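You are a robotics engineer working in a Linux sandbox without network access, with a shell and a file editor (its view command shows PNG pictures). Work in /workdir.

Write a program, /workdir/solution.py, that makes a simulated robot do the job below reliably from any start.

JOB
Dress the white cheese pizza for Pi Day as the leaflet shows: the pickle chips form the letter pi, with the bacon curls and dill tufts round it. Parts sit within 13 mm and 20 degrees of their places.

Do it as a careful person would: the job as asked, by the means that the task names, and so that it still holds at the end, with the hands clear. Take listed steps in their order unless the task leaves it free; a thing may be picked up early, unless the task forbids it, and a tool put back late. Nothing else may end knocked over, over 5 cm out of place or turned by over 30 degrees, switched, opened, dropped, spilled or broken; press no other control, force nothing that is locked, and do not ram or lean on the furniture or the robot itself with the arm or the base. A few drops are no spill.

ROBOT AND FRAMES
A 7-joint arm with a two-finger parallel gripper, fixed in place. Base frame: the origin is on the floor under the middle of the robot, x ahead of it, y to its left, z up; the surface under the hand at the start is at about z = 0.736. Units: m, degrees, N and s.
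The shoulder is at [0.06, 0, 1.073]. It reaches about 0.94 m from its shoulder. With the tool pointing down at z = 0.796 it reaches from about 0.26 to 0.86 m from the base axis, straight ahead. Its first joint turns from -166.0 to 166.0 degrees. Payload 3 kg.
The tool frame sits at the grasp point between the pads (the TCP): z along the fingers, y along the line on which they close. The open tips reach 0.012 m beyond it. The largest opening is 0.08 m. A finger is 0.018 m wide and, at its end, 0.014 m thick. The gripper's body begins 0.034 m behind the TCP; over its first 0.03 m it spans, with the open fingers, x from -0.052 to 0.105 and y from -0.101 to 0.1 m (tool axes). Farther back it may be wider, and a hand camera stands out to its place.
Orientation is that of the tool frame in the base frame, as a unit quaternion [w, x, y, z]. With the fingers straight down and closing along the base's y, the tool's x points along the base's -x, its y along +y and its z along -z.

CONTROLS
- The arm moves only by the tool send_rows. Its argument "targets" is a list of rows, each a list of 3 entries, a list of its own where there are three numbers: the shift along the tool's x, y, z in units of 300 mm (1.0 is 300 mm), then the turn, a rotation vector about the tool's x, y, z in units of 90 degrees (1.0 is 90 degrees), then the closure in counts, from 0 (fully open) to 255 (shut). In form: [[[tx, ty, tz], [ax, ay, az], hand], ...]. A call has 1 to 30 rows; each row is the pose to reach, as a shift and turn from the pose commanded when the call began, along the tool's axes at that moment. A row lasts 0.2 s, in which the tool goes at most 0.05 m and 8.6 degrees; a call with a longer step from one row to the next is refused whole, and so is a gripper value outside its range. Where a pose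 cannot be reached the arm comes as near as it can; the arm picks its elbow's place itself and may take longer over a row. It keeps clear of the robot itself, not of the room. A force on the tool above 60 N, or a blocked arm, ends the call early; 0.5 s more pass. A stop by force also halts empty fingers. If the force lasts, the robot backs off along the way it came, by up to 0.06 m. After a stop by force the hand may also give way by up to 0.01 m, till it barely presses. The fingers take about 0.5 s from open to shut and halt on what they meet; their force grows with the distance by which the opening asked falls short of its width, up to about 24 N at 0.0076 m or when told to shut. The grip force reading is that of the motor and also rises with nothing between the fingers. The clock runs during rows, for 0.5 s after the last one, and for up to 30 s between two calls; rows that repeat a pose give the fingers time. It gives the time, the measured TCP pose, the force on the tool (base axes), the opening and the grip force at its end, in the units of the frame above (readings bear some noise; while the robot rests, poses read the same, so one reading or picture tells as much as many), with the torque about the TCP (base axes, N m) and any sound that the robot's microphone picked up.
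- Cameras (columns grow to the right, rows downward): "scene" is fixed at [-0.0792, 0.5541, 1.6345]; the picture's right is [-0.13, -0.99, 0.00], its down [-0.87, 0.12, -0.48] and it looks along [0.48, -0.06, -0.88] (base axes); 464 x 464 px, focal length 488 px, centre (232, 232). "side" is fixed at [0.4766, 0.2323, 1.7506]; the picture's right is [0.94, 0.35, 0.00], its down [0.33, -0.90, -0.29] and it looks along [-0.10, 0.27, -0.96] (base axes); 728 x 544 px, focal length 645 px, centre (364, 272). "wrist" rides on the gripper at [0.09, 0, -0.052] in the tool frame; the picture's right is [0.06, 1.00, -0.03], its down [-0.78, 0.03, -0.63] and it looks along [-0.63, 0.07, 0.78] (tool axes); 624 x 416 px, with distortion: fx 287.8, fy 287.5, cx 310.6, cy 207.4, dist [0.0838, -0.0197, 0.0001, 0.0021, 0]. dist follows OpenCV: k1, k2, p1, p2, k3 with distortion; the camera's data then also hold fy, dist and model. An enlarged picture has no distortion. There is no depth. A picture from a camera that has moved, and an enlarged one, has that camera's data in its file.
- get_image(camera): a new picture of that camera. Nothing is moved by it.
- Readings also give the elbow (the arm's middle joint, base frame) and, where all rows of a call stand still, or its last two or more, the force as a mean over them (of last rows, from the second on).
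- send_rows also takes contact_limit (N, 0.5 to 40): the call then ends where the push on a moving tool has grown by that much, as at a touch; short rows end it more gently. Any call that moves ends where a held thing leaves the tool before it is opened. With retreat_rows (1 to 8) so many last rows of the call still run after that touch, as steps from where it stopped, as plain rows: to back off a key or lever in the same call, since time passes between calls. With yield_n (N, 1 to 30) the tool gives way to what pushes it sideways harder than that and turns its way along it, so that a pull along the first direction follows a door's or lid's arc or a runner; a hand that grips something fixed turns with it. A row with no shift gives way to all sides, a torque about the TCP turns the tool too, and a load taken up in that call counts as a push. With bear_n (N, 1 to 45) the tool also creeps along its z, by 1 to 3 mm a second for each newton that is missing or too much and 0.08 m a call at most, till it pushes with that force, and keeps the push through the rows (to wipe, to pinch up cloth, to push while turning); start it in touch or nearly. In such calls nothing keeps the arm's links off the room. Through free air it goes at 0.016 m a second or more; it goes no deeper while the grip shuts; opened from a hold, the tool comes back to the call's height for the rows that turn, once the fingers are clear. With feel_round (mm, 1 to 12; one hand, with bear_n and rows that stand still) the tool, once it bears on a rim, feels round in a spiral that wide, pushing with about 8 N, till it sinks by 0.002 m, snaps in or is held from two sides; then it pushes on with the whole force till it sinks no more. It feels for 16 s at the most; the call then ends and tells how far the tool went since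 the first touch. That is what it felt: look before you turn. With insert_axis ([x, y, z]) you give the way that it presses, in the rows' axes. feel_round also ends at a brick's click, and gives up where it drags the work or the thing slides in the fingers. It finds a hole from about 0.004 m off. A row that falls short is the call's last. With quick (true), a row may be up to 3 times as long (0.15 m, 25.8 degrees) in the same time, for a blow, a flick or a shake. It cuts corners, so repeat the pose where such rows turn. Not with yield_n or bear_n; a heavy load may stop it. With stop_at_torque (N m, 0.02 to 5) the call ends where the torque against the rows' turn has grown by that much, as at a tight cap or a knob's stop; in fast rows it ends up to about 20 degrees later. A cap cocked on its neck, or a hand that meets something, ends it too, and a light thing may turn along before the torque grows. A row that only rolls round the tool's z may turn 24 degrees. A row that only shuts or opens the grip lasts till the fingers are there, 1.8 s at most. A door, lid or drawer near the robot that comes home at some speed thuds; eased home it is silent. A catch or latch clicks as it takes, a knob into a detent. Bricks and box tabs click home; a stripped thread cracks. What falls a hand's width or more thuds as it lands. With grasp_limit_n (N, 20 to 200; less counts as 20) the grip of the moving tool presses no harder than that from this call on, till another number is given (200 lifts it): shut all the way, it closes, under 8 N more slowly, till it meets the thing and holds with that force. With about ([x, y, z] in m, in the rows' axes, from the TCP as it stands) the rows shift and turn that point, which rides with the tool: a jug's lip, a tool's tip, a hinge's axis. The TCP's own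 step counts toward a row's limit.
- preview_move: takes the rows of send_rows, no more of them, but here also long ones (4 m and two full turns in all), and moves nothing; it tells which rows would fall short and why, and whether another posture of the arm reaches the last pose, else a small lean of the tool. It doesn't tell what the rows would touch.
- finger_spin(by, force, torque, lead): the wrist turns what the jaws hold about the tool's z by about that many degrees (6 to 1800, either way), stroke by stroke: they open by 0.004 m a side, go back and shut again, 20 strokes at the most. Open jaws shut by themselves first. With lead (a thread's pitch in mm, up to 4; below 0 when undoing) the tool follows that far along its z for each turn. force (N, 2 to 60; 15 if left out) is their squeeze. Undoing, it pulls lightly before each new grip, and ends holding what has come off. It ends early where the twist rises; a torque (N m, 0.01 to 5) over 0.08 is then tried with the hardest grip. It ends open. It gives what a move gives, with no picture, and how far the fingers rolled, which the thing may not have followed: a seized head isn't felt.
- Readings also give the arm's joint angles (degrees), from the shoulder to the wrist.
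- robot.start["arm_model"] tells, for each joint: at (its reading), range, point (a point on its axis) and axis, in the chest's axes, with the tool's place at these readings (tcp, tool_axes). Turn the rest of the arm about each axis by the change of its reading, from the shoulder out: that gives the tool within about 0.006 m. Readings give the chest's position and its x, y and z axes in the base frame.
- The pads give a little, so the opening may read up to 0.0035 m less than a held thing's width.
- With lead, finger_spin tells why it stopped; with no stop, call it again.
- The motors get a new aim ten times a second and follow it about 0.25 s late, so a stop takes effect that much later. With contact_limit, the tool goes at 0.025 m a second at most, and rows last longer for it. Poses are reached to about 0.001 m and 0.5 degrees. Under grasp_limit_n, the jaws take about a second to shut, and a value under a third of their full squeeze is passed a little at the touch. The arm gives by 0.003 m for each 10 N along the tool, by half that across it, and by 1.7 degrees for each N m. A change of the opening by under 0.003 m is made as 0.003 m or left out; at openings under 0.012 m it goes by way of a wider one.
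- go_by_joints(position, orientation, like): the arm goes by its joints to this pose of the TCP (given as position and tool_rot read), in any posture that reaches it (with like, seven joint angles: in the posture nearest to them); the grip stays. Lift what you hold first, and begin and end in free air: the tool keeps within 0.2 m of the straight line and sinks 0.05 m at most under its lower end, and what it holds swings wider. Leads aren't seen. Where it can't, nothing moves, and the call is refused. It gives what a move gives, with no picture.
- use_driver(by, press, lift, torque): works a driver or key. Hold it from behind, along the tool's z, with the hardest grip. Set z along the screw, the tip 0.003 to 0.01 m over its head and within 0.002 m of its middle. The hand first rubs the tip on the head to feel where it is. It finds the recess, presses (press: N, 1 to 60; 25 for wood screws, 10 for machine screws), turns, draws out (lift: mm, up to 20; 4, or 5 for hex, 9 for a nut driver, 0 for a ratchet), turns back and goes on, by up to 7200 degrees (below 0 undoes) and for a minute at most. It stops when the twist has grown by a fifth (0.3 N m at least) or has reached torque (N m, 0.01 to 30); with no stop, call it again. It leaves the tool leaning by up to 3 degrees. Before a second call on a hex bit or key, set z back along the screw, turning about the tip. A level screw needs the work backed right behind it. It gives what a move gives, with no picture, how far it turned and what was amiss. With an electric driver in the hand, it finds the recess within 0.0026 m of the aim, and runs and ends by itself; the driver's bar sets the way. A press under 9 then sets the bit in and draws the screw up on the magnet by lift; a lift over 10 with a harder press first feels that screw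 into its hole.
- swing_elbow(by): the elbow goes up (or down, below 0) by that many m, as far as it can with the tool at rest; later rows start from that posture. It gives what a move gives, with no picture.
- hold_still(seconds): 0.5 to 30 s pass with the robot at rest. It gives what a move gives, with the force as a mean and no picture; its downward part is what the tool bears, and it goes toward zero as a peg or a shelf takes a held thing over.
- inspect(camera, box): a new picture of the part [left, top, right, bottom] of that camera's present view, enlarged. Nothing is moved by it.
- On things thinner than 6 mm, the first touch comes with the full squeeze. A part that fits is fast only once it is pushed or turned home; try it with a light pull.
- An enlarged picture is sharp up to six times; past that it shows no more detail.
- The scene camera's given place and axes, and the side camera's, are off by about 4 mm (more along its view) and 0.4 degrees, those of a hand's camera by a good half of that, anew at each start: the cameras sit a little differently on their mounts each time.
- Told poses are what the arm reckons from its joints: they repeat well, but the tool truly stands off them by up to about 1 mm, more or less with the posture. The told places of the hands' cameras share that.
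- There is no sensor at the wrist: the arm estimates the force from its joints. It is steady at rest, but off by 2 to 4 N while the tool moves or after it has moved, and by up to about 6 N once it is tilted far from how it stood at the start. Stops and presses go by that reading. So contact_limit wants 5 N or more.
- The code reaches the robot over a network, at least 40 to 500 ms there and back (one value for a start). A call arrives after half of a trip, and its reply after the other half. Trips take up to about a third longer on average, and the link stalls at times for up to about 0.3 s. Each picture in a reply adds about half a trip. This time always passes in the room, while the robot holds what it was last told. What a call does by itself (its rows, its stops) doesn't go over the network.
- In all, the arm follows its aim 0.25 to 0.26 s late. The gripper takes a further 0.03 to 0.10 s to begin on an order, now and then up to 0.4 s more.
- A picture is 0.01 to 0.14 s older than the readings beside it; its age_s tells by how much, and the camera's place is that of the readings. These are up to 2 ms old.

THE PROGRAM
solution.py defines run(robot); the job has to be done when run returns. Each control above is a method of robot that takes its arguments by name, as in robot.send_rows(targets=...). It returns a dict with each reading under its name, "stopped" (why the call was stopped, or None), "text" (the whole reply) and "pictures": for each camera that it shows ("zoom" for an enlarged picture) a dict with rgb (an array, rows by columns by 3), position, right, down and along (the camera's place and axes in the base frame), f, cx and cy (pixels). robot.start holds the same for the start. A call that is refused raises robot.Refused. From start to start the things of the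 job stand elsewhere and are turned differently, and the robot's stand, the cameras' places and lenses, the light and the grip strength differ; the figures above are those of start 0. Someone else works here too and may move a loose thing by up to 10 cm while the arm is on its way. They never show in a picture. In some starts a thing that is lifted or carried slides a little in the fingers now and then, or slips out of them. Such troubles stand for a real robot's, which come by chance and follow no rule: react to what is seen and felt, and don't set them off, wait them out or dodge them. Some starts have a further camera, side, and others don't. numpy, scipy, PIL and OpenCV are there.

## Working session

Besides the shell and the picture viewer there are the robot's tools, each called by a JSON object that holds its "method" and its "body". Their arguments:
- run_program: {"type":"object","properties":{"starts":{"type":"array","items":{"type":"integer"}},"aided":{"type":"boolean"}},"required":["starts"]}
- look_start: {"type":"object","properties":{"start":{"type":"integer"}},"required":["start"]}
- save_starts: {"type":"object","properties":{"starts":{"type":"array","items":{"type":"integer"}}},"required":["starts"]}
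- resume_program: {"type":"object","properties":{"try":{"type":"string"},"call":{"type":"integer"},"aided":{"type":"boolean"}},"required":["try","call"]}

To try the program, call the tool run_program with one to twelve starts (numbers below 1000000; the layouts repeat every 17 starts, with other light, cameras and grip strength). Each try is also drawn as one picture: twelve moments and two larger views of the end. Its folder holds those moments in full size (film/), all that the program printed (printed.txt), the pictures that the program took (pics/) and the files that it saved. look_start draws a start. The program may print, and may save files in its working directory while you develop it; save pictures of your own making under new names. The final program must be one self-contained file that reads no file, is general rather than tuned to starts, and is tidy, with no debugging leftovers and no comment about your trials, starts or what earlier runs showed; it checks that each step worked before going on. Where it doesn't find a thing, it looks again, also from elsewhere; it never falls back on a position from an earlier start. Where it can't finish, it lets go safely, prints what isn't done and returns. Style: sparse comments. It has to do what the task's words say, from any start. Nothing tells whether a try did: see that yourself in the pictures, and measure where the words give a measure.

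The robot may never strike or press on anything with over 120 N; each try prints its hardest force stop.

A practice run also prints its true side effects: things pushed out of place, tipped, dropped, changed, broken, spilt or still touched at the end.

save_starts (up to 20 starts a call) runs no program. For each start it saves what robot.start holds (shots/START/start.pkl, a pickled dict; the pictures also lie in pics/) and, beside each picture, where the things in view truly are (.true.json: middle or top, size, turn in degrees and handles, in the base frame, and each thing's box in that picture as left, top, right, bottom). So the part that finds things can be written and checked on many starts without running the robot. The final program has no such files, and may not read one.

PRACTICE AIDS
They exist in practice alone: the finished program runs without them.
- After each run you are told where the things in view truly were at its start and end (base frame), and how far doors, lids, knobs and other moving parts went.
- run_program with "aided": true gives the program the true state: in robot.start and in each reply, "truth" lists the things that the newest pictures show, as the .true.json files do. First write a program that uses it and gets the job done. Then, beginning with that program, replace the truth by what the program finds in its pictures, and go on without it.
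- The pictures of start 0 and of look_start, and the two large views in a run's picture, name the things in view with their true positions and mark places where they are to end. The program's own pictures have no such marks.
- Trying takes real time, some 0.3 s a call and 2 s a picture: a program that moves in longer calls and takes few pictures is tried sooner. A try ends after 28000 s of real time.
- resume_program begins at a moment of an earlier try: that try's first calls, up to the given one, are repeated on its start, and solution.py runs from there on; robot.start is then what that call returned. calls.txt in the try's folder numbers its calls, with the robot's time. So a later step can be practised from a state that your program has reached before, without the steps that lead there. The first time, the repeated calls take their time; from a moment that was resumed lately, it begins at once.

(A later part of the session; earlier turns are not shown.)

```bash
cd /workdir && cat src/g_job.py
```

```text
PLACE_TOLERANCE, TURN_TOLERANCE = .013, 20
BOARD_THICKNESS = .009
CRUST_HEIGHT = .019
FLAT_CHEESE, CRUST_TOP, PLATE_RIM = .72, .835, 1.07
INK_LINE = .0042
TIP_GAP = {CHIP: .003, CURL: .004, TUFT: .0055}
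WIDTH_PER_RADIUS = {CHIP: 1.87, CURL: 1.92, TUFT: 1.75}
GRIP_PER_RADIUS = {CHIP: 1.82, CURL: 1.72, TUFT: 1.6}
TUFT_FLANKS = ((47, 8, 0), (135, 5, 4))
SPREAD = {CHIP: 1.045, CURL: 1, TUFT: 1}
SIDES = np.arange(-90, 205, 4)
TILTS = (0, -7, 7, -13, 13, -18, 18, -23, -28, -33, -38)
CARRYING_STEP = .03
MOST_MOVES = 7


def grasp_pose(part, yaw, tilt):
    """The pads' lower edges cross the part at its tip gap, and their corners stay off the ground."""
    lean, gap = spin(abs(tilt)), TIP_GAP[part.kind]
    edge = np.clip((gap - .0015) / (lean.imag + 1e-9), .0045, FINGER_HALF_WIDTH)
    offset = 1j * max(gap - edge * lean.imag, .0015) + lean * complex(FINGER_HALF_WIDTH - edge, FINGER_REACH)
    return pose(part.xy + np.sign(tilt) * offset.real * spin(yaw), part.z + offset.imag, yaw, tilt)


def finger_span(part):
    """From a gripped part's middle to the back of a finger."""
    return part.radius * WIDTH_PER_RADIUS[part.kind] / 2 + FINGER_THICKNESS


def finger_room(part, yaw, tilt, others):
    """The gap between other parts and the fingers that grip this one."""
    room = .02
    lowest = part.z + TIP_GAP[part.kind] - FINGER_HALF_WIDTH * abs(np.radians(tilt))
    for other in others:
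        overlap = other.z + other.height + .0005 - lowest
        if overlap > 0 and abs(other.xy - part.xy) < .06:
            local = (other.xy - part.xy) * spin(-yaw)
            along = abs(local.real) - FINGER_HALF_WIDTH - overlap * abs(np.radians(tilt))
            room = min(room, np.hypot(max(along, 0), max(abs(local.imag) - finger_span(part), 0)) - other.radius)
    return room


def grip_width(part, yaw):
    """A chip needs a firmer grip where it is taken askew to its ridges."""
    askew = part.kind == CHIP and (part.turn is None or abs(wrap(yaw - part.turn, 90)) > 12)
    return part.radius * (1.62 if askew else GRIP_PER_RADIUS[part.kind])


def flank_cost(part, yaw):
    """Chips hang level when taken along or across their ridges; tufts roll out of the grip on all but a few flanks."""
    if part.kind == CURL or part.turn is None:
        return 0
    if part.kind == CHIP:
        askew = abs(wrap(yaw - part.turn, 90))
        return min((askew / 7) ** 2, 3 + ((45 - askew) / 7) ** 2) + .3 * spin(yaw - part.turn).real ** 2
    misses = [(wrap(yaw - part.turn - turn, 180) / leeway, cost) for turn, leeway, cost in TUFT_FLANKS]
    return min([miss ** 2 + cost for miss, cost in misses if abs(miss) < 1.5], default=40)


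@dataclass
class Way:
    """How to bring a part to a goal, letting go of it a drop above that."""
    cost: float = np.inf
    goal: Part = None
    pick_yaw: float = 0.
    place_yaw: float = 0.
    tilt: float = 0.
    drop: float = 0.


class Job:
    def __init__(self, robot):
        self.robot = robot
        self.arm = Arm(robot)
        self.board_z = TABLE + BOARD_THICKNESS
        self.pizza = self.plan = self.cheese = self.held = None
        self.misplacement = 0
        self.steps, self.parts, self.boards, self.foreign, self.failures = [], [], [], [], []
        self.looks = {}
        self.squeeze = dict.fromkeys(KINDS, 0)

    # Getting to know the table

    def stand_back(self, xy, back, above, side=0, z=None):
        """Looks at a spot from a slant, so that the hand's shadow falls short of it."""
        target = point(xy, self.board_z if z is None else z)
        yaw = bearing(xy) + side
        goal = self.arm.facing(target, target + point(-back * spin(yaw), above), yaw)
        self.arm.go(goal)
        if abs(self.arm.reply['joint angles'][2]) > 30 and not side:
            self.arm.swing(goal)

    def find_pizza(self):
        z = self.board_z + .02
        xy, score = find_pizza(View(self.robot.start['pictures']['scene']), z)
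        self.arm.rise(TABLE + .25)
        for side in (bearing(xy) if score > .3 else 0, 45, 90, -45, -90):
            self.arm.swing(pose(level(SHOULDER) + .4 * spin(side), TABLE + .48, side, 9))
            xy, score = find_pizza(self.arm.look(), z)
            if score < .43:
                xy, score = find_pizza(View(self.robot.get_image(camera='scene')['pictures']['scene']), z)
            if score >= .43:
                return Pizza(xy, z)
        raise Trouble('the pizza was not found')

    def read_leaflet(self):
        problem = Trouble('the leaflet was not found')
        for side, back in ((0, .4), (-20, .42), (20, .42), (0, .52)):
            behind = self.pizza.xy + .25 * spin(bearing(self.pizza.xy))
            self.stand_back(behind, back, .6 * back, side, self.pizza.z + .085)
            view = self.arm.look()
            page = find_page(view, self.pizza.xy, self.board_z - BOARD_THICKNESS)
            if page is None:
                continue
            self.arm.page = page
            try:
                self.plan = Plan(self.arm.look(page.at(page.share(*PLAN_PANEL) + polar(page.size.real / 5.5))), page)
                return view
            except Trouble as trouble:
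                problem = trouble
        raise problem

    def measure_pizza(self):
        """Finds the pizza's place and turn from above; what lies on it moves along."""
        old = self.pizza
        for side in (90, 135, -80):
            target, out = point(self.pizza.xy, old.z), bearing(self.pizza.xy)
            eye = point(level(SHOULDER) + min(abs(level(target - SHOULDER)) - .03, .66) * spin(out), old.z + .52)
            self.arm.go(self.arm.facing(target, eye, out + side))
            xy, score = find_pizza(self.arm.look(), old.z)
            self.pizza = replace(old, xy=xy if abs(xy - old.xy) < .15 else old.xy)
            view = self.arm.look_round(self.pizza.xy, old.z, .19)
            new, lead = fit_pizza(view, self.pizza, self.plan.outline)
            if lead > 1.35:
                new.xy += self.misplacement
                self.pizza = new
                for part in self.parts:
                    if abs(old.within(part.xy)) < 1:
                        part.xy = new.at(old.within(part.xy))
                        part.turn = None if part.turn is None else part.turn + new.turn - old.turn
                return view
        raise Trouble("the pizza's outline did not match the leaflet's")

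    def measure_cheese(self):
        """Finds the cheese's height from close by, and how far the view from high up misplaces it."""
        for side in (90, 135, 45):
            views, yaw = [], bearing(self.pizza.xy) + side
            for aside in (-.055, .055):
                self.arm.go(pose(self.pizza.xy + complex(.045, aside) * spin(yaw), self.pizza.z + .09, yaw))
                views.append(self.arm.look_round(self.pizza.xy, self.pizza.z, .075))
            z, fit = cheese_height(*views, self.pizza)
            if fit > .4:
                self.pizza.z = z
                top = self.measure_pizza()
                self.misplacement = np.mean([cheese_shift(top, view, self.pizza) for view in views])
                self.pizza.xy += self.misplacement
                return
        raise Trouble('the height of the cheese could not be measured')

    def radius(self, kind):
        return self.pizza.radius * (np.mean([p.radius for p in self.plan.places if p.kind == kind]) - INK_LINE)

    def count(self, kind):
        return sum(place.kind == kind for place in self.plan.places)

    def on_board(self, xy):
        return any(board.depth(xy) > 0 for board in self.boards)

    def on_pizza(self, xy):
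        return abs(self.pizza.within(xy)) < 1

    def surface(self, xy):
        if self.on_pizza(xy):
            return self.pizza.z
        return self.board_z - (0 if self.on_board(xy) else BOARD_THICKNESS)

    def sight(self, view, centre, kind):
        """All that looks like a part of this kind in a view, as (part, fit, colours)."""
        model = Part(kind, centre, self.board_z, self.radius(kind))
        spots, fits = likeness(view, model, .24, .0012)
        white = np.mean([board.white for board in self.boards], 0)
        for peak in peaks(fits, 8, .3)[:60]:
            part = replace(model, xy=spots[peak])
            part.z = self.surface(part.xy - view.slant(part.middle) * .01)
            part.xy -= view.slant(part.middle) * (part.z - model.z)
            part, fit = locate(view, part, .003)
            colours = complexion(view, part)
            if fit > LIKELY and np.isfinite(colours).all() and kind_by_colour(colours, white) == kind:
                yield part, fit, colours

    def survey(self):
        """Finds the boards and every part; parts that still lie as they did keep what is known of them."""
        self.arm.hand = 0
        known, found, out = self.parts, [], spin(bearing(self.pizza.xy))
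        for side, nearer in ((0, 0), (25, 0), (-25, 0), (0, .25)):
            aim = self.pizza.xy - nearer * out
            self.stand_back(aim, .36 - nearer, .5, side, self.pizza.z)
            centres = aim + np.array([0, -.03 + .34j, -.03 - .34j]) * out
            views = [self.arm.look_round(centre, self.board_z, .23) for centre in centres]
            if not side and not nearer:
                self.boards = []
                self.cheese = views[0], replace(self.pizza)
            boards = [item for view, centre in zip(views, centres) for item in find_boards(view, centre, self.board_z)]
            for _, board in sorted(boards, key=lambda item: -item[0] * abs(item[1].size) ** .1):
                if not self.on_board(board.xy) and not nearer:
                    self.boards.append(board)
            for kind in KINDS if self.boards else ():
                seen = [item for view, centre in zip(views, centres) for item in self.sight(view, centre, kind)]
                self.choose(kind, seen, found)
            if len(found) == len(self.plan.places):
                break
        self.parts = [next((p for p in known if p.kind == new.kind and abs(p.xy - new.xy) < .005), new) for new in found]

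    def choose(self, kind, seen, found):
        """Adds the sightings that are this job's parts to found; look-alikes are noted and left alone."""
        served = [colours for part, fit, colours in seen if fit > SURE and self.on_board(part.xy)]
        if kind not in self.looks:
            if not served:
                return
            self.looks[kind] = np.median(served, 0)

        def doubt(sighting):
            part, fit, colours = sighting
            difference = colours - self.looks[kind]
            unlike = abs(difference - .7 * difference.mean()).mean()
            if self.on_board(part.xy) or abs(self.pizza.within(part.xy)) < FLAT_CHEESE:
                return unlike - fit
            return 2 * unlike - fit + .1 + any(abs(part.xy - xy) < .012 for xy in self.foreign)

        for sighting in sorted(seen, key=doubt):
            part = sighting[0]
            if any(abs(part.xy - other.xy) < 1.3 * part.radius for other in found):
                continue
            if sum(other.kind == kind for other in found) == self.count(kind):
                if part.z < self.board_z:
                    self.foreign.append(part.xy)
            elif doubt(sighting) < -.2:
                found.append(part)

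    def calibrate(self):
        """Learns how the camera sits, from chips seen at four turns of the hand, and the boards' height by touch."""
        for _ in range(3):
            self.survey()
            chips = [part for part in self.parts if part.kind == CHIP and self.on_board(part.xy)]
            if len(chips) < 3:
                continue
            middle = np.mean([chip.xy for chip in chips])
            self.stand_back(middle, .27, .3)
            views = [self.arm.look_round(middle, self.board_z, .16)]
            stand = level(SHOULDER) + min(abs(middle - level(SHOULDER)) - .02, .74) * spin(bearing(middle))
            for side in (-90, 0, 170, 90):
                self.arm.go(pose(stand, self.board_z + .11, bearing(stand) + side))
                views.append(self.arm.look_round(stand, self.board_z, .11))
            if fit_mount(views, chips, .021, .01) and fit_mount(views, chips, .004, .01):
                spot = next(self.free_spots(None, .021), None)
                if spot is None:
                    raise Trouble('there is no free spot on the boards')
                self.board_z = self.arm.touch(spot, chips[0].z)
                for chip in chips:
                    chip.z = self.board_z
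                if fit_mount(views, chips, .012, 1e-5) and fit_mount(views, chips, .004, 1e-5):
                    for chip in chips:
                        chip.turn = self.turn_of(chip, views)
                    self.parts = chips
                    return
            self.arm.mount[:] = 0
            self.parts = []
        raise Trouble('the pickle chips were not found on a board')

    def prepare(self):
        self.pizza = self.find_pizza()
        leaflet = self.read_leaflet()
        order = read_order(leaflet, self.arm.page)
        self.measure_pizza()
        self.calibrate()
        self.arm.page = find_page(leaflet, self.pizza.xy, self.board_z - BOARD_THICKNESS) or self.arm.page
        self.pizza.z = self.board_z + .02
        self.measure_cheese()
        self.survey()
        self.steps = self.sequence(order)

    def sequence(self, order):
        """The places by the leaflet's steps; within a step, the one that the fingers get at best comes last."""
        left, steps = {drawn: self.place(drawn, SPREAD[drawn.kind]) for drawn in self.plan.places}, []

        def cost(drawn):
            place, others = left[drawn], [left[other] for other in left if other is not drawn]
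            return min(flank_cost(place, yaw) + self.grasp_cost(place, yaw, 0, others) for yaw in bearing(place.xy) + SIDES)

        for kind in reversed(order):
            for _ in range(self.count(kind)):
                steps.insert(0, min((drawn for drawn in left if drawn.kind == kind), key=cost))
                del left[steps[0]]
        return steps

    # Looking at single parts

    def turn_of(self, part, views):
        z = part.z + part.height * (.5 if part.kind == TUFT else .9)
        found = [(view, *locate(view, part, .004)) for view in views]
        tops = [lambda spots, view=view, xy=seen.xy: view.sample(point(xy + part.radius * spots, z))
                for view, seen, fit in found if fit > FAINT]
        return self.plan.turn(part.kind, tops) if tops else None

    def examine(self, part):
        """Measures a part from above; False if it is not there."""
        self.arm.hand = 0
        views = []
        if part.kind == CHIP:
            for side in (0, 45):
                self.stand_back(part.xy, .24, .27, side)
                views.append(self.arm.look_round(part.xy, part.z, .04))
        poses = [self.arm.facing(part.middle, part.middle + .17 * UP, bearing(part.xy) + side, off_axis)
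< truncated lines 317-319 >
...poses[1:] if self.arm.room(at) > 0]:
            self.arm.go(at)
            views.append(self.arm.look_round(part.xy, part.z, .036))
            seen, fit = locate(views[-1], part, .012)
            if fit < LIKELY:
                return False
            part.xy = seen.xy
            part.turn = self.turn_of(part, views)
            if part.turn is not None:
                break
        return True

    def pizza_stayed(self, view, xy):
        """Whether the cheese round a spot still lies as it did."""
        before, pizza = self.cheese
        around, spots = self.pizza.within(xy + grid(.0672, .0008)), xy + grid(.064, .0008)
        bare = abs(self.pizza.within(spots)) < FLAT_CHEESE
        for part, viewer in product(self.parts, (before, view)):
            bare &= abs(spots - part.xy - viewer.slant(part.middle) * part.height / 2) > part.radius + .008
        known = freckles(before, pizza.at(around), pizza.z) * (abs(around) < FLAT_CHEESE)
        fit = cv2.matchTemplate(known, freckles(view, spots, pizza.z), cv2.TM_CCORR_NORMED, mask=bare.astype(np.float32))
        return np.nan_to_num(fit, posinf=0).max() > .3

    # Planning

    def place(self, drawn, spread=1):
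        return Part(drawn.kind, self.pizza.at(drawn.xy * spread), self.pizza.z, self.radius(drawn.kind), self.pizza.turn)

    def occupant(self, drawn):
        """The part that sits well on a place, if any; one that is hard to set right gets more leeway."""
        place = self.place(drawn)
        for part in self.parts:
            leeway = np.interp(part.moves, (2, MOST_MOVES), (.72, 1))
            if (part.kind == place.kind and abs(part.xy - place.xy) < leeway * PLACE_TOLERANCE and part.turn is not None
                    and abs(wrap(part.turn - place.turn, SYMMETRY[part.kind])) < leeway * TURN_TOLERANCE
                    and self.gap(part.xy, part) > part.radius - .003):
                return part
        return None

    def others(self, part):
        return [other for other in self.parts if other is not part]

    def gap(self, xy, but):
        return np.min([abs(xy - other.xy) - other.radius for other in self.others(but)] + [1 + 0 * abs(xy)], 0)

    def free_spots(self, part, needed):
        """Clear spots on the boards within easy reach, the best first."""
        for board in sorted(self.boards, key=lambda b: abs(b.xy - level(self.arm.pose))):
            spots = board.xy + grid(.2, .002)
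            room = np.minimum(self.gap(spots, part), board.depth(spots) + .003)
            distance = abs(spots - level(SHOULDER))
            merit = np.where((room > needed) & (abs(distance - .62) < .15), np.minimum(room, .036) - .01 * distance, 0)
            yield from (spots[peak] for peak in peaks(merit, 15, 0)[:3])

    def grasp_cost(self, part, yaw, tilt, others):
        """How awkward it is to have the fingers round a part like this; infinite where they cannot be."""
        side = yaw - bearing(part.xy)
        room = self.room_for_fingers(part, yaw, tilt, others) if SIDES[0] - 2 < side < SIDES[-1] + 2 else -1
        if room < 0:
            return np.inf
        at = grasp_pose(part, yaw, tilt)
        headroom, strain = self.headroom(at, others), max(-self.arm.room(at), 0)
        if headroom < 0 or strain > .007:
            return np.inf
        failures = sum(abs(xy - part.xy) < .01 and abs(other - yaw) < 6 for xy, other in self.failures)
        wrist = ((side - 45) / 200) ** 2 + max(side - 182, 0) / 4
        return max(1 - room / .009, 0) ** 2 * 12 + max(1 - headroom / .008, 0) + 1000 * strain + wrist + 2 * failures

    def headroom(self, at, others):
        """The gap under the gripper's body."""
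        body = hand_points(at)
        ground = np.where(abs(self.pizza.within(level(body))) < PLATE_RIM, self.pizza.z + CRUST_HEIGHT, self.board_z + .004)
        tops = [other.z + other.height + .001 for other in others if abs(other.xy - level(body[body[:, 2].argmin()])) < .09]
        return (body[:, 2] - np.maximum(ground, max(tops, default=0))).min()

    def room_for_fingers(self, part, yaw, tilt, others):
        room = finger_room(part, yaw, tilt, others)
        corner = complex(FINGER_HALF_WIDTH, finger_span(part))
        corners = part.xy + spin(yaw) * np.array([corner, -corner, corner.conjugate(), -corner.conjugate()])
        reach = abs(self.pizza.within(corners))
        if not self.on_pizza(part.xy):
            if self.on_board(part.xy):
                return min(room, (reach.min() - 1) * self.pizza.radius)
            return min(room, (reach.min() - PLATE_RIM) * self.pizza.radius, *(-board.depth(corners).max() for board in self.boards))
        tips = part.z + TIP_GAP[part.kind] - FINGER_HALF_WIDTH * abs(np.radians(tilt)) - self.pizza.z
        crust = np.interp(tips, (0, CRUST_HEIGHT), (FLAT_CHEESE, CRUST_TOP), right=2)
        return min(room, (crust - reach.max()) * self.pizza.radius + .002)

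    def best_way(self, part, goals, instead=None):
        """The cheapest way to any (goal, drop, cost); a goal without a turn leaves the wrist as it is."""
        best, first, others = Way(), goals[0][0], self.others(instead or part)
        period = SYMMETRY[part.kind]
        turn = wrap(bearing(first.xy) - bearing(part.xy) if first.turn is None else first.turn - part.turn, period)
        for tilt, yaw in product(TILTS, bearing(part.xy) + SIDES):
            pick_cost = flank_cost(part, yaw) + abs(tilt) / 5
            if pick_cost < best.cost:
                pick_cost += self.grasp_cost(part, yaw, tilt, others)
            for (goal, drop, extra), change in product(goals, (turn, turn - period, turn + period)):
                cost = pick_cost + extra + abs(change) / 200
                if cost < best.cost:
                    cost += self.grasp_cost(replace(goal, z=goal.z + drop), yaw + change, tilt, others)
                    if cost < best.cost:
                        best = Way(cost, goal, yaw, yaw + change, tilt, drop)
        return best

    def goals(self, drawn, part):
        """The place, eased away from neighbours, and what else will do where the fingers have no room."""
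        place = self.place(drawn, SPREAD[drawn.kind])
        for _, other in product(range(3), self.parts):
            away = place.xy - other.xy
            if other is not part:
                place.xy += np.sign(away) * np.clip((place.radius + other.radius + .003 - abs(away)) / 2, 0, .001)
        spots = [xy for xy in place.xy + .004 * spin(DEGREES[::45])
                 if self.gap(xy, part) > place.radius + .003 and abs(xy - self.pizza.at(drawn.xy)) < .0055]
        if self.gap(place.xy, part) > place.radius - .002:
            spots.insert(0, place.xy)
        over_chips = self.radius(CHIP) * HEIGHT_PER_RADIUS[CHIP] + .001 - TIP_GAP[part.kind]
        return [(replace(place, xy=xy), drop, 400 * abs(xy - place.xy) + 600 * drop)
                for drop in (0, over_chips) for xy in spots]

    # Handling

    def hover_pose(self, at):
        return backed(at, self.pizza.z + CRUST_HEIGHT + (.044 if self.on_pizza(level(at)) else .031) - at[2])

    def lift(self):
        self.arm.rise(self.hover_pose(self.arm.pose)[2])

    def look_down(self, part):
        return self.arm.look_round(part.xy, part.z, .07)

    def lower(self, at):
        """Sinks to a pose, the last bit by feel; tells how far above it something was in the way."""
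        self.arm.go(backed(at, .012), step=.012)
        self.arm.feel(at, .003)
        return self.arm.pose[2] - at[2]

    def pick(self, part, yaw, tilt):
        """Takes a part up; False if it is not where it was or stays lying."""
        room = self.room_for_fingers(part, yaw, tilt, self.others(part))
        self.arm.hand = closure(2 * part.radius + np.clip(2 * room - .004, .004, .008))
        self.arm.go(self.hover_pose(grasp_pose(part, yaw, tilt)))
        seen, fit = locate(self.look_down(part), part, .012)
        if fit < FAINT or abs(seen.xy - part.xy) > .006:
            part.turn = None
            return False
        part.xy = seen.xy
        at = grasp_pose(part, yaw, tilt)
        if self.lower(at) < .003:
            self.held = part, at
            self.arm.set_hand(grip_width(part, yaw) - self.squeeze[part.kind])
        self.lift()
        if self.held and locate(self.look_down(part), part, .012)[1] > max(.75 * fit, LIKELY):
            self.held = None
            self.squeeze[part.kind] = min(self.squeeze[part.kind] + .0007, .0014)
        if not self.held:
            part.turn = None
        return bool(self.held)

    def release(self):
        part, _ = self.held
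        self.arm.set_hand(2 * part.radius + .004)
        self.held = None
        self.lift()

    def put_back(self):
        part, at = self.held
        part.turn = None
        self.lift()
        self.arm.go(self.hover_pose(at), step=CARRYING_STEP)
        self.lower(backed(at, .0015))
        self.release()

    def carry(self, part, way):
        """Moves a part; False if anything was not as expected."""
        part.moves += 1
        if not self.pick(part, way.pick_yaw, way.tilt):
            return False
        goal = way.goal
        at = grasp_pose(replace(goal, z=goal.z + max(way.drop, .0015)), way.place_yaw, way.tilt)
        self.arm.go(self.hover_pose(at), step=CARRYING_STEP)
        if self.on_pizza(goal.xy) and not self.pizza_stayed(self.look_down(goal), goal.xy) or self.lower(at) > .005:
            self.put_back()
            return False
        self.release()
        seen, fit = locate(self.look_down(goal), goal, .012)
        kept = fit > LIKELY and abs(seen.xy - goal.xy) < .005 and part.turn is not None and part.kind != TUFT
        part.xy, part.z = seen.xy if fit > FAINT else goal.xy, goal.z
        part.turn = part.turn + way.place_yaw - way.pick_yaw if kept else None
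        return kept or self.examine(part)

    def way_aside(self, part):
        """The way to a clear spot on a board, where a part can be taken from any side."""
        for spot in self.free_spots(part, part.radius + .008):
            way = self.best_way(part, [(replace(part, xy=spot, z=self.board_z, turn=None), 0, 0)])
            if way.goal:
                return way
        return Way()

    def way_on(self, part, drawn):
        """A part's next move toward a place, or out of the way if it lies on the pizza and cannot go there."""
        goals = self.goals(drawn, part) if part.kind == drawn.kind else []
        if not goals or part.turn is None:
            return self.way_aside(part) if goals or self.on_pizza(part.xy) else Way()
        direct = self.best_way(part, goals)
        if direct.cost < 8:
            return direct
        aside = self.way_aside(part)
        if aside.goal and direct.goal:
            staged = replace(aside.goal, turn=part.turn + aside.place_yaw - aside.pick_yaw)
            aside.cost += self.best_way(staged, goals, part).cost + 3 + part.moves
        return aside if aside.cost < direct.cost else direct

    def advance(self, drawn):
        """One move toward filling a place, strays on the pizza first; False if the table needs a fresh look."""
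        seated = [self.occupant(step) for step in self.steps]
        loose = [part for part in self.parts if part not in seated and part.moves < MOST_MOVES]
        strays = sorted((p for p in loose if self.on_pizza(p.xy)), key=lambda p: abs(p.xy - self.pizza.at(drawn.xy)))
        supply = sorted((p for p in loose if p.kind == drawn.kind and p not in strays),
                        key=lambda p: (p.moves > 1, abs(p.xy - level(SHOULDER))))
        for part in strays + supply:
            if part.turn is None:
                there = self.examine(part)
                if not there or part.turn is not None:
                    return there
            way = self.way_on(part, drawn)
            if way.goal:
                self.failures += [(part.xy, way.pick_yaw), (way.goal.xy, way.place_yaw)]
                carried = self.carry(part, way)
                if carried:
                    del self.failures[-2:]
                return carried
            part.moves += 2 * (part in strays)
        return False

    def review(self):
        """Takes a fresh look at the table and measures all that lies on the pizza."""
        self.arm.hand = 0
        self.measure_pizza()
        self.survey()
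        placed = [part for part in self.parts if self.on_pizza(part.xy)]
        views = []
        for side in (-50, 0, 50) if placed else ():
            self.stand_back(self.pizza.xy, .24, .3, side, self.pizza.z)
            views.append(self.arm.look_round(self.pizza.xy, self.pizza.z, .8 * self.pizza.radius))
        for part in placed:
            spots = [seen.xy for seen, fit in (locate(view, part, .006) for view in views) if fit > FAINT]
            part.xy = np.mean(spots or part.xy)
            turn = self.turn_of(part, views) if part.kind == CHIP else None
            part.turn = part.turn if turn is None else turn
        for part in placed:
            if part.turn is None or part.kind != CHIP:
                self.examine(part)

    def missing(self):
        return [drawn for drawn in self.steps if self.occupant(drawn) is None]

    def fill(self, drawn):
        for _ in range(3):
            try:
                while not self.occupant(drawn) and self.advance(drawn):
                    pass
            except Trouble:
                self.let_go()
            if self.occupant(drawn):
                return
            self.review()

    def dress(self):
        """Takes the leaflet's steps in turn, and checks each together with those before it."""
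        order = list(dict.fromkeys(drawn.kind for drawn in self.steps))
        for count in range(1, len(order) + 1):
            due = [drawn for drawn in self.steps if drawn.kind in order[:count]]
            for _ in range(3):
                for drawn in due:
                    self.fill(drawn)
                self.review()
                if all(map(self.occupant, due)):
                    break
            else:
                raise Trouble('some parts could not be put right')

    def let_go(self):
        with suppress(Trouble, self.robot.Refused):
            self.arm.rise(self.board_z + .07)
            if self.held:
                self.put_back()
        with suppress(Trouble, self.robot.Refused):
            if self.held:
                self.release()
            self.arm.rise(self.board_z + .09)
            if self.pizza:
                self.stand_back(self.pizza.xy, .24, .3)


def run(robot):
    job = Job(robot)
    try:
        job.prepare()
        job.dress()
        job.let_go()
        print('The pizza is dressed.')
    except (Trouble, robot.Refused) as trouble:
        job.let_go()
        kinds = [drawn.kind for drawn in job.missing()]
        left = ', '.join(f'{kinds.count(kind)} x {kind}' for kind in KINDS if kind in kinds)
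        print(f'Stopped, as {trouble}. Not done: {left or ("the last check" if job.steps else "all toppings")}.')
```

```bash
cd /workdir && cat src/c_parts.py
```

```text
@dataclass(eq=False)
class Part:
    """A topping, or the place for one; z is the surface under it."""
    kind: str
    xy: complex
    z: float
    radius: float
    turn: float = None
    moves: int = 0

    @property
    def height(self):
        return self.radius * HEIGHT_PER_RADIUS[self.kind]

    @property
    def middle(self):
        return point(self.xy, self.z + self.height * np.mean(WALL[self.kind]))


CONTRAST = {CHIP: (-.5, -1.7, 1), CURL: (-.5, 1.5, 0), TUFT: (-1, -1, 0)}
SOFTNESS = {CHIP: .0007, CURL: .0009, TUFT: .002}
RIDGES_PER_RADIUS, COILS_PER_RADIUS, COIL_ENDS_APART = 2.3, 4.15, 108
SURE, LIKELY, FAINT = .55, .4, .33
WALL = {CHIP: (.22, .78), CURL: (.1, .9), TUFT: (.1, .45)}


def likeness(view, part, half, step):
    """Spots round a part, and how well its outline fits at each (up to 1)."""
    spots = part.xy + grid(half + .025, step)
    shade = np.tensordot(CONTRAST[part.kind], tones(view.sample(point(spots, part.middle[2]))), 1)
    sigma = max(SOFTNESS[part.kind] / step, 1)
    slope = np.nan_to_num(gradient(smooth(shade, sigma))) * sigma
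    slope /= abs(slope) + .05
    normals = spin(DEGREES)
    rise = np.ptp(WALL[part.kind]) * part.height / 2
    shift = rise * view.slant(point(part.xy + part.radius * normals, part.middle[2]))
    outline = (part.radius * normals + shift * np.sign((shift / normals).real)) / step
    size = round(.025 / step)
    kernel = np.zeros((2 * size + 1,) * 2, np.complex64)
    np.add.at(kernel, tuple(np.rint([outline.imag, outline.real]).astype(int) + size), normals.conj() / 360)
    return spots, fftconvolve(slope, kernel, 'same').real


def locate(view, part, reach):
    """The part where it fits best within reach, and how well."""
    spots, fit = likeness(view, part, reach, .0003)
    fit[abs(spots - part.xy) > reach] = -1
    return replace(part, xy=spots.flat[fit.argmax()]), fit.max()


def fit_mount(views, parts, reach, slack):
    """Sets the camera's offset on its bracket, and the parts' places, so that all views agree."""
    mount = views[0].mount
    sightings = {}
    for part in parts:
        found = [(view, *locate(view, part, reach)) for view in views]
        pixels = [(view, view.project(seen.middle)) for view, seen, fit in found if fit > SURE]
        if len(pixels) > 2:
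            sightings[part] = pixels
    if len(sightings) < len(parts) / 2:
        return False

    def misses(values):
        mount[:] = values[:6]
        result = [values / np.repeat([.004, .005, slack], [3, 3, 1])]
        for part, pixels in sightings.items():
            spots = np.array([view.hit(pixel, part.middle[2] + values[6]) for view, pixel in pixels])
            weights = np.array([1000 / (view.eye[2] - part.z + .1) for view, _ in pixels])
            part.xy = np.average(spots, weights=weights ** 2)
            result.append(((spots - part.xy) * weights).view(float))
        return np.concatenate(result)

    values = least_squares(misses, np.append(mount, 0), loss='soft_l1', x_scale=.003).x
    agreed = np.median(abs(misses(values))) < 5
    for part in parts:
        part.z += values[6]
    return agreed


def ridge_evidence(colours):
    """Strength of a chip's ridges for each degree of turn; colours(spots) takes spots in radii."""
    spots = grid(1, .04)
    inside = abs(spots) < .85
    across = np.multiply.outer(spin(-np.arange(180)), spots[inside]).real
    green = np.log(colours(spots)[..., 1] + 4)
    evidence = np.zeros(180)
    for frequency in (RIDGES_PER_RADIUS, 2 * RIDGES_PER_RADIUS):
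        detail = np.nan_to_num(green - blur(green, 7.5 / frequency)) * (1 - (abs(spots) / .85) ** 4)
        power = abs(np.exp(2j * np.pi * frequency * across) @ detail[inside]) ** 2
        evidence += power / (np.median(power) + 1e-9)
    return evidence


def coil_evidence(colours):
    """For each degree, how well a curl's spiral ends there."""
    spots = grid(.9, .02)
    red = np.log(colours(grid(1.2, .02))[..., 0] + 4)
    detail = np.nan_to_num(smooth(red, 1) - smooth(red, 6))
    spiral = spin(360 * COILS_PER_RADIUS * (1.02 - abs(spots))) * np.sign(-spots) * (abs(abs(spots) - .57) < .25)
    fits = fftconvolve(detail / (blur(abs(detail), 6) + .01), spiral, 'valid') / abs(spiral).sum()
    best = abs(fits).argmax()
    middle, fit = grid(.3, .02).flat[best], fits.flat[best]
    outer, inner = (ndimage.gaussian_filter1d(np.nan_to_num(tones(colours(middle + polar(radii)).mean(1))), span, order=1, mode='wrap')
                    for radii, span in ((np.linspace(.88, 1.06, 12), 2), (np.linspace(.17, .3, 8), 6)))
    fall = -(outer[1] + .5 * outer[2]) * np.roll(np.hypot(inner[0], inner[1]), COIL_ENDS_APART)
    fall *= np.maximum((np.sign(fit) * spin(-DEGREES)).real, 0) ** 8
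    return fall * abs(fit) / (fall.max() + 1e-9)


def fringe(colours, contrast):
    """Angular spectrum of a part's ragged rim, taken round its own middle."""
    rays = polar(np.linspace(.56, 1.44, 45))
    middle = 0
    for _ in range(3):
        shade = smooth(np.tensordot(contrast, tones(colours(middle + rays)), 1), .7)
        body = np.median(np.nan_to_num(shade[:, :6]))
        shade = np.nan_to_num(shade, nan=body)
        ground = ndimage.median_filter(np.median(shade[:, -6:], 1), 15, mode='wrap')[:, None]
        ink = (shade - ground) / np.maximum(body - ground, .2)
        rim = .02 * np.clip((ink[:, 8:-6] - .25) / .2, 0, 1).sum(1)
        clear = ndimage.minimum_filter1d(body - ground[:, 0], 31, mode='wrap') > .5 * np.median(body - ground)
        if clear.any():
            rim = np.interp(DEGREES, DEGREES[clear], rim[clear], period=360)
        middle += 2 * np.mean(rim * spin(DEGREES))
    spectrum = np.fft.rfft(rim)[:40] * np.clip((np.arange(40) - 1) / 8, 0, 1)
    return spectrum / (np.linalg.norm(spectrum) + 1e-9)


def needle_evidence(colours, sample):
    """For each degree, how well a tuft's needles match those of a sample that is turned so far."""
    def detail(rgb):
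        shade = np.tensordot((-.5, -1, .4), tones(rgb), 1)
        fine = np.nan_to_num(smooth(shade, .7) - smooth(shade, 4))
        return fine / (blur(abs(fine), 6) + .1)

    seen, spots = detail(colours(grid(1.5, .03))), grid(40, 1)
    rays = remap(detail(sample(.03 * spots)), polar(np.arange(18, 37)) - spots[0, 0])
    rays -= ndimage.gaussian_filter1d(rays, 25, 0, mode='wrap')
    patterns = (remap(rays, abs(spots) - 18 + 1j * ((np.angle(spots, deg=True) - turn) % 360)) for turn in DEGREES)
    return np.array([cv2.matchTemplate(seen, pattern, cv2.TM_CCORR_NORMED).max() for pattern in patterns])


def complexion(view, part):
    """Logarithmic colours of a part's core, rim and near side."""
    spots = grid(1, .1)
    top = view.sample(point(part.xy + part.radius * spots, part.z + .7 * part.height))
    near = -np.sign(view.slant(part.middle)) * spin(40 * spots.real)
    side = view.sample(point(part.xy + .9 * part.radius * near, part.z + part.height * (.45 + .15 * spots.imag)))
    return np.log(4 + np.array([top[abs(spots) < .35].mean(0), top[abs(abs(spots) - .55) < .15].mean(0), side.mean((0, 1))]))


def kind_by_colour(colours, white):
    red, green, _ = colours[:2].mean(0) - np.log(4 + white)
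    return CURL if red - green > .27 else CHIP if red > -.65 else TUFT


@dataclass
class Board:
    xy: complex
    size: complex
    turn: float
    white: np.ndarray

    def depth(self, xy):
        """How far spots lie inside the edge."""
        local = (xy - self.xy) * spin(-self.turn)
        return np.minimum(self.size.real / 2 - abs(local.real), self.size.imag / 2 - abs(local.imag))


def find_boards(view, centre, z):
    """White rectangles that lie flat within reach, each with how well it fills its frame."""
    step = .002
    spots = centre + grid(.36, step)
    rgb = view.sample(point(spots, z))
    _, red, yellow = tones(rgb)
    warmth = smooth(red + yellow, .7)
    for threshold in np.arange(0, .7, .04):
        mask = opened(warmth < threshold, 2).astype(np.uint8)
        for contour in cv2.findContours(mask, cv2.RETR_EXTERNAL, cv2.CHAIN_APPROX_SIMPLE)[0]:
            middle, size, turn = cv2.minAreaRect(contour)
            board = Board(spots[0, 0] + step * complex(*middle), step * complex(*size), turn, None)
            if min(size) * step < .07 or max(size) * step > .34 or abs(board.xy - level(SHOULDER)) > .9:
                continue
            fill = cv2.contourArea(contour) / np.prod(size)
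            if fill > .84:
                yield fill, replace(board, white=np.nanmedian(rgb[board.depth(spots) > 0], 0))
```

```bash
cd /workdir && cat src/f_arm.py && sed -n 310,325p src/g_job.py && cat tr.py show.py ev.py ed.py
```

```text
FINGER_REACH, FINGER_HALF_WIDTH, FINGER_THICKNESS = .012, .009, .014
HAND = np.array([(x, side * y, z) for x, y in ((-.052, 0), (-.052, .04), (-.042, .07), (-.032, .101), (0, .101),
                                               (.032, .101), (.07, .07), (.105, .045), (.105, 0))
                 for side in (-1, 1) for z in (-.034, -.065, -.095)])


def pose(xy, z, yaw, tilt=0.):
    """At a yaw equal to the bearing the camera is on the robot's side, and a tilt leans the fingers away from it."""
    return np.array([xy.real, xy.imag, z, yaw, tilt])


def attitude(yaw, tilt):
    return Rotation.from_euler('ZY', [yaw, 180 - tilt], degrees=True).as_matrix()


def backed(at, height):
    """A pose drawn back along the fingers, till it is so much higher."""
    axis = attitude(*at[3:])[:, 2]
    return at + np.append(axis * height / axis[2], [0, 0])


def hand_points(at):
    return at[:3] + HAND @ attitude(*at[3:]).T


def reach_left(at):
    """How much further the arm could stretch."""
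    axis = attitude(*at[3:])[:, 2]
    wrist = at[:3] - .207 * axis - SHOULDER
    return .709 - np.hypot(wrist @ axis, np.linalg.norm(np.cross(wrist, axis)) - .088)


def closure(width):
    return int(np.clip(round(255 * (1 - width / .08)), 0, 255))


class Arm:
    def __init__(self, robot):
        self.robot = robot
        self.hand = 0
        self.page = None
        self.mount = np.zeros(6)
        self.note(robot.start)
        self.camera = View(robot.start['pictures']['wrist'])
        self.camera_place = (self.camera.eye - self.pose[:3]) @ self.axes
        self.camera_axes = self.axes.T @ self.camera.axes

    def note(self, reply):
        self.reply = reply
        self.axes = Rotation.from_quat(np.roll(reply['tool_rot'], -1)).as_matrix()
        position = np.array(reply['position'], float)
        yaw, pitch, _ = Rotation.from_matrix(self.axes @ attitude(0, 0)).as_euler('ZYX', degrees=True)
        about = bearing(level(position)) - reply['joint angles'][6]
        self.pose = np.append(position, [about + wrap(yaw - about), -pitch])

    def room(self, at):
        """What is left of the arm's reach and of the distance to the leaflet."""
        return min(reach_left(at), self.page.distance(hand_points(at)).min() - .012 if self.page else 1)

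    def is_at(self, goal):
        return np.linalg.norm((self.pose - goal)[:3]) < .004 and np.linalg.norm((self.pose - goal)[3:]) < 2.5

    def route(self, goal, step):
        def line(a, b, length):
            count = max(np.linalg.norm((b - a)[:3]) / length, np.linalg.norm((b - a)[3:]) / 8, 1)
            return list(np.linspace(a, b, int(np.ceil(count)) + 1)[1:])

        path = [self.pose]
        for at in line(self.pose, goal, step)[:-1]:
            for _ in range(20):
                if at[2] < TABLE + .055 or self.room(at) > -.007:
                    break
                at[:3] -= point(.003 * spin(bearing(level(at))))
            path += line(path[-1], at, .048)
        return path[1:] + line(path[-1], goal, .048) + [goal]

    def send(self, steps, **options):
        """Runs (pose, closure) steps; False if the robot ended them early."""
        for first in range(0, len(steps), 30):
            batch = steps[first:first + 30]
            rows = [[((at - self.pose)[:3] @ self.axes / .3).tolist(),
                     (Rotation.from_matrix(self.axes.T @ attitude(*at[3:])).as_rotvec(degrees=True) / 90).tolist(), hand]
                    for at, hand in batch]
            self.note(self.robot.send_rows(targets=rows, **options))
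            if self.reply['stopped'] or not self.is_at(batch[-1][0]):
                return False
        return True

    def go(self, goal, step=.04):
        for _ in range(5):
            before = self.pose
            if self.send([(at, self.hand) for at in self.route(goal, step)]):
                return
            if np.linalg.norm(self.reply['contact_force']) > 12:
                self.send([(at, self.hand) for at in self.route(before, .01)[:3]])
                raise Trouble('the hand met something')
        if not self.is_at(goal):
            raise Trouble('the arm did not get where it had to')

    def feel(self, goal, step):
        """Creeps to a pose; True where it meets something on the way, twice alike."""
        start, last = self.pose, np.inf
        for _ in range(5):
            self.send([(at, self.hand) for at in self.route(goal, step)], contact_limit=5)
            if not self.reply['stopped'] or abs(self.pose[2] - goal[2]) < .001:
                return not self.is_at(goal)
            if abs(self.pose[2] - last) < .0008:
                break
            last = self.pose[2]
            self.go(self.pose + (start - goal) * .005 / (start - goal)[2])
        return True

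    def swing(self, goal):
        """Goes by joints into the posture with the elbow on top; for high poses only."""
        side = float(bearing(level(goal)))
        quaternion = np.roll(Rotation.from_matrix(attitude(*goal[3:])).as_quat(), 1)
        try:
            self.note(self.robot.go_by_joints(position=goal[:3].tolist(), orientation=quaternion.tolist(),
                                              like=[side, 0, 0, 120, 0, 60, side - float(goal[3])]))
        except self.robot.Refused:
            pass
        self.go(goal)

    def rise(self, z):
        if self.pose[2] < z - .005:
            self.go(backed(self.pose, z - self.pose[2]), step=.01)

    def set_hand(self, width):
        self.hand = closure(width)
        if not self.send([(self.pose, self.hand)] * 3):
            self.note(self.robot.hold_still(seconds=.5))

    def facing(self, target, eye, yaw, off_axis=27):
        """The pose that has the camera at eye and the target clear of the fingers."""
        sight = target - eye
        tilt = np.degrees(np.arctan2((level(sight) * spin(-yaw)).real, -sight[2])) - off_axis
        return np.append(eye - attitude(yaw, tilt) @ self.camera_place, [yaw, tilt])

    def look(self, points=None):
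        """A wrist picture, enlarged to the given points."""
        size = np.array(self.camera.rgb.shape[1::-1])
        low, high = np.zeros(2), size
        if points is not None:
            self.camera.eye = self.pose[:3] + self.axes @ self.camera_place
            self.camera.axes = self.axes @ self.camera_axes
            pixels = self.camera.project(points.reshape(-1, 3))
            low = np.clip(pixels.min(0), 0, size - 40)
            high = np.clip(pixels.max(0), low + 40, size)
        view = View(self.robot.inspect(camera='wrist', box=[int(v) for v in (*low, *high)])['pictures']['zoom'])
        view.mount = self.mount
        return view

    def look_round(self, xy, z, radius):
        return self.look(point(xy + polar(radius), z))

    def touch(self, xy, z):
        """The height of the hard surface near z."""
        self.hand = 240
        at = pose(xy, z + FINGER_REACH, self.pose[3])
        self.go(pose(xy, self.pose[2], at[3]))
        self.go(backed(at, .018), step=.02)
        met, height = self.feel(backed(at, -.02), .0008), self.pose[2] - FINGER_REACH
        self.rise(z + .07)
        self.hand = 0
        if not met:
            raise Trouble('the board could not be felt')
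        return height
        views = []
        if part.kind == CHIP:
            for side in (0, 45):
                self.stand_back(part.xy, .24, .27, side)
                views.append(self.arm.look_round(part.xy, part.z, .04))
        poses = [self.arm.facing(part.middle, part.middle + .17 * UP, bearing(part.xy) + side, off_axis)
                 for side, off_axis in ((45, 14), (90, 14), (135, 14), (175, 14), (165, 32))]
        poses.sort(key=lambda at: (-min(self.arm.room(at), .015), abs(at[3] - self.arm.pose[3])))
        for at in poses[:1] + [at for at in poses[1:] if self.arm.room(at) > 0]:
            self.arm.go(at)
            views.append(self.arm.look_round(part.xy, part.z, .036))
            seen, fit = locate(views[-1], part, .012)
            if fit < LIKELY:
                return False
            part.xy = seen.xy
            part.turn = self.turn_of(part, views)
import sys,glob,re
# compact trace: one line per top-level action
for f in sorted(glob.glob(f'/workdir/runs/*{sys.argv[1]}/trace.txt'))[-1:]:
    out=[]
    for l in open(f):
        l=l.rstrip()
        if l.startswith('> carry'):
            m=re.match(r'> carry\s+<(\w+) ([\d.-]+),([\d.-]+) z[\d.]+ t(\S+)> <\w+ ([\d.-]+),([\d.-]+) z([\d.]+) t\S+> (.*)',l)
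            out.append(f"C {m[1]} {m[2][1:5]},{m[3][1:5]} t{m[4]} > {m[5][1:5]},{m[6][1:5]} "+m[8].replace(' tilt0','').replace(' drop0','')); continue
        if l.startswith('>'): out.append(re.sub(r'0(\.\d\d\d)\d',r'\1',re.sub(r' z[\d.]+','',l[2:]))); continue
        if not out: out.append('')
        m=re.match(r'\s+locate\[\S+\] V(\d+)( hang)? fit (\S+) off (\S+)',l)
        if m: out[-1]+=f" {'h' if m[2] else 'V'+m[1]+':'}{m[3].lstrip('0')}/{abs(complex(m[4])):.0f}"; continue
        m=re.match(r'\s+#(\d+) (\S+) w(\S+)/(\S+) f(\S+) F(\[.*?\]) q(\[.*?\])(.*)',l)
        if m:
            why='LEFT' if 'left the tool' in l else 'TOUCH' if 'force on the tool changed' in l else m[8][:90] if 'ODD' in l else ''
            if m[2]=='set_hand' and not why:
                if float(m[5])>.35 or float(m[3])<float(m[4])-9: out[-1]+=f" f{m[5]}"
            else: out[-1]+=f" #{m[1]}{m[2]}:{why}"+(m[6] if not why and m[2] in('go','feel') else '')
            continue
        if re.match(r'\s+(pick|lower|pizza_stayed|carry|examine) .*-> True',l) or '-> None' in l and not 'survey' in l: continue
        m=re.match(r'\s+lower .*-> (\S+)',l)
        if m:
            if abs(float(m[1]))>.0012: out[-1]+=f' short{float(m[1])*1e3:.0f}'
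            continue
        m=re.match(r'\s+(\w+) .*-> False',l)
        if m: out[-1]+=f' {m[1].upper()}-NO'; continue
        out[-1]+=' '+re.sub(r' mount .*|-> |None ','',' '.join(l.split()))
    a=int(sys.argv[2]) if len(sys.argv)>2 else 0; b=int(sys.argv[3]) if len(sys.argv)>3 else None
    print('\n'.join(o[:330] for o in out[a:b]))
import sys,pickle,glob,cv2,numpy as np
from util import sheet
def load(run):
    f=sorted(glob.glob(f'/workdir/runs/*{run}/log.pkl'))[-1]
    return pickle.load(open(f,'rb'))
def view(l,mount):
    import sol
    v=sol.View.__new__(sol.View); v.rgb=l['rgb'].astype(np.float32); v.eye=l['eye']; v.axes=l['axes']; v.focal=l['focal']; v.centre=l['centre']; v.mount=np.array(mount); return v
if __name__=='__main__':
    L,end=load(sys.argv[1]); idx=[int(a) for a in sys.argv[2].split(',')]
    W=int(sys.argv[3]) if len(sys.argv)>3 else 420
    ims=[]
    for i in idx:
        im=L[i]["rgb"]; im=(255*np.clip(im/np.percentile(im,99),0,1)**.6).astype(np.uint8) if len(sys.argv)>5 else im; s=W/max(im.shape[:2]); ims.append(cv2.resize(im,None,fx=s,fy=s,interpolation=cv2.INTER_AREA))
    sheet(ims,min(len(ims),int(sys.argv[4]) if len(sys.argv)>4 else 3),'/workdir/v/show.png',[f"{i} {L[i]['where']}" for i in idx])
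# ev.py PATTERN : end state against the program's places
import sys,glob,re,numpy as np
from sol import *
from show import load
for f in sorted(glob.glob(f'runs/{sys.argv[1]}*/log.pkl')):
    r=f.split('/')[1]; L,e=load(r); t=open(f'runs/{r}/trace.txt').read(); s=f"{r} carries {t.count('> carry')} reviews {t.count('> review')} left {len(re.findall(r'#\d+ (?:go|feel).*left the tool',t))}"
    for kind in KINDS:
        pl=[p for p in e['places'] if p['kind']==kind]
        if kind!=TUFT and 'truth' in e:
            last={}
            T=[(complex(*x['centre'][:2]),x['yaw'],x.get('tilt',0)) for l in [e,L[-1]] for x in l['truth'] or [] if x['name']==kind]
        else: T=[(p['xy'],999 if p['turn'] is None else p['turn'],0) for p in e['parts'] if p['kind']==kind]
        if not T or not pl: continue
        m=[(p,min(T,key=lambda x:abs(x[0]-p['xy']))) for p in pl]
        s+=f" | {kind[-4:]} {max(abs(p['xy']-x[0]) for p,x in m)*1e3:.1f}mm {max(abs(wrap(p['turn']-x[1],SYMMETRY[kind])) for p,x in m):.0f}deg T{max(x[2] for p,x in m):.0f}"
    print(s,'|',open(f'runs/{r}/printed.txt').read().strip()[-70:])
def sub(path, old, new):
    s=open(path).read(); assert s.count(old)==1,(path,old[:60],s.count(old)); open(path,'w').write(s.replace(old,new))
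def between(path, a, b, new):
    s=open(path).read(); i=s.index(a); j=s.index(b,i) if b else len(s); open(path,'w').write(s[:i]+new+s[j:])
CORE,LEAF,PARTS,PLAN,PIZZA,A,G,Z=['/workdir/src/'+n+'.py' for n in 'a_core b_leaf c_parts d_plan e_pizza f_arm g_job z_debug'.split()]
```

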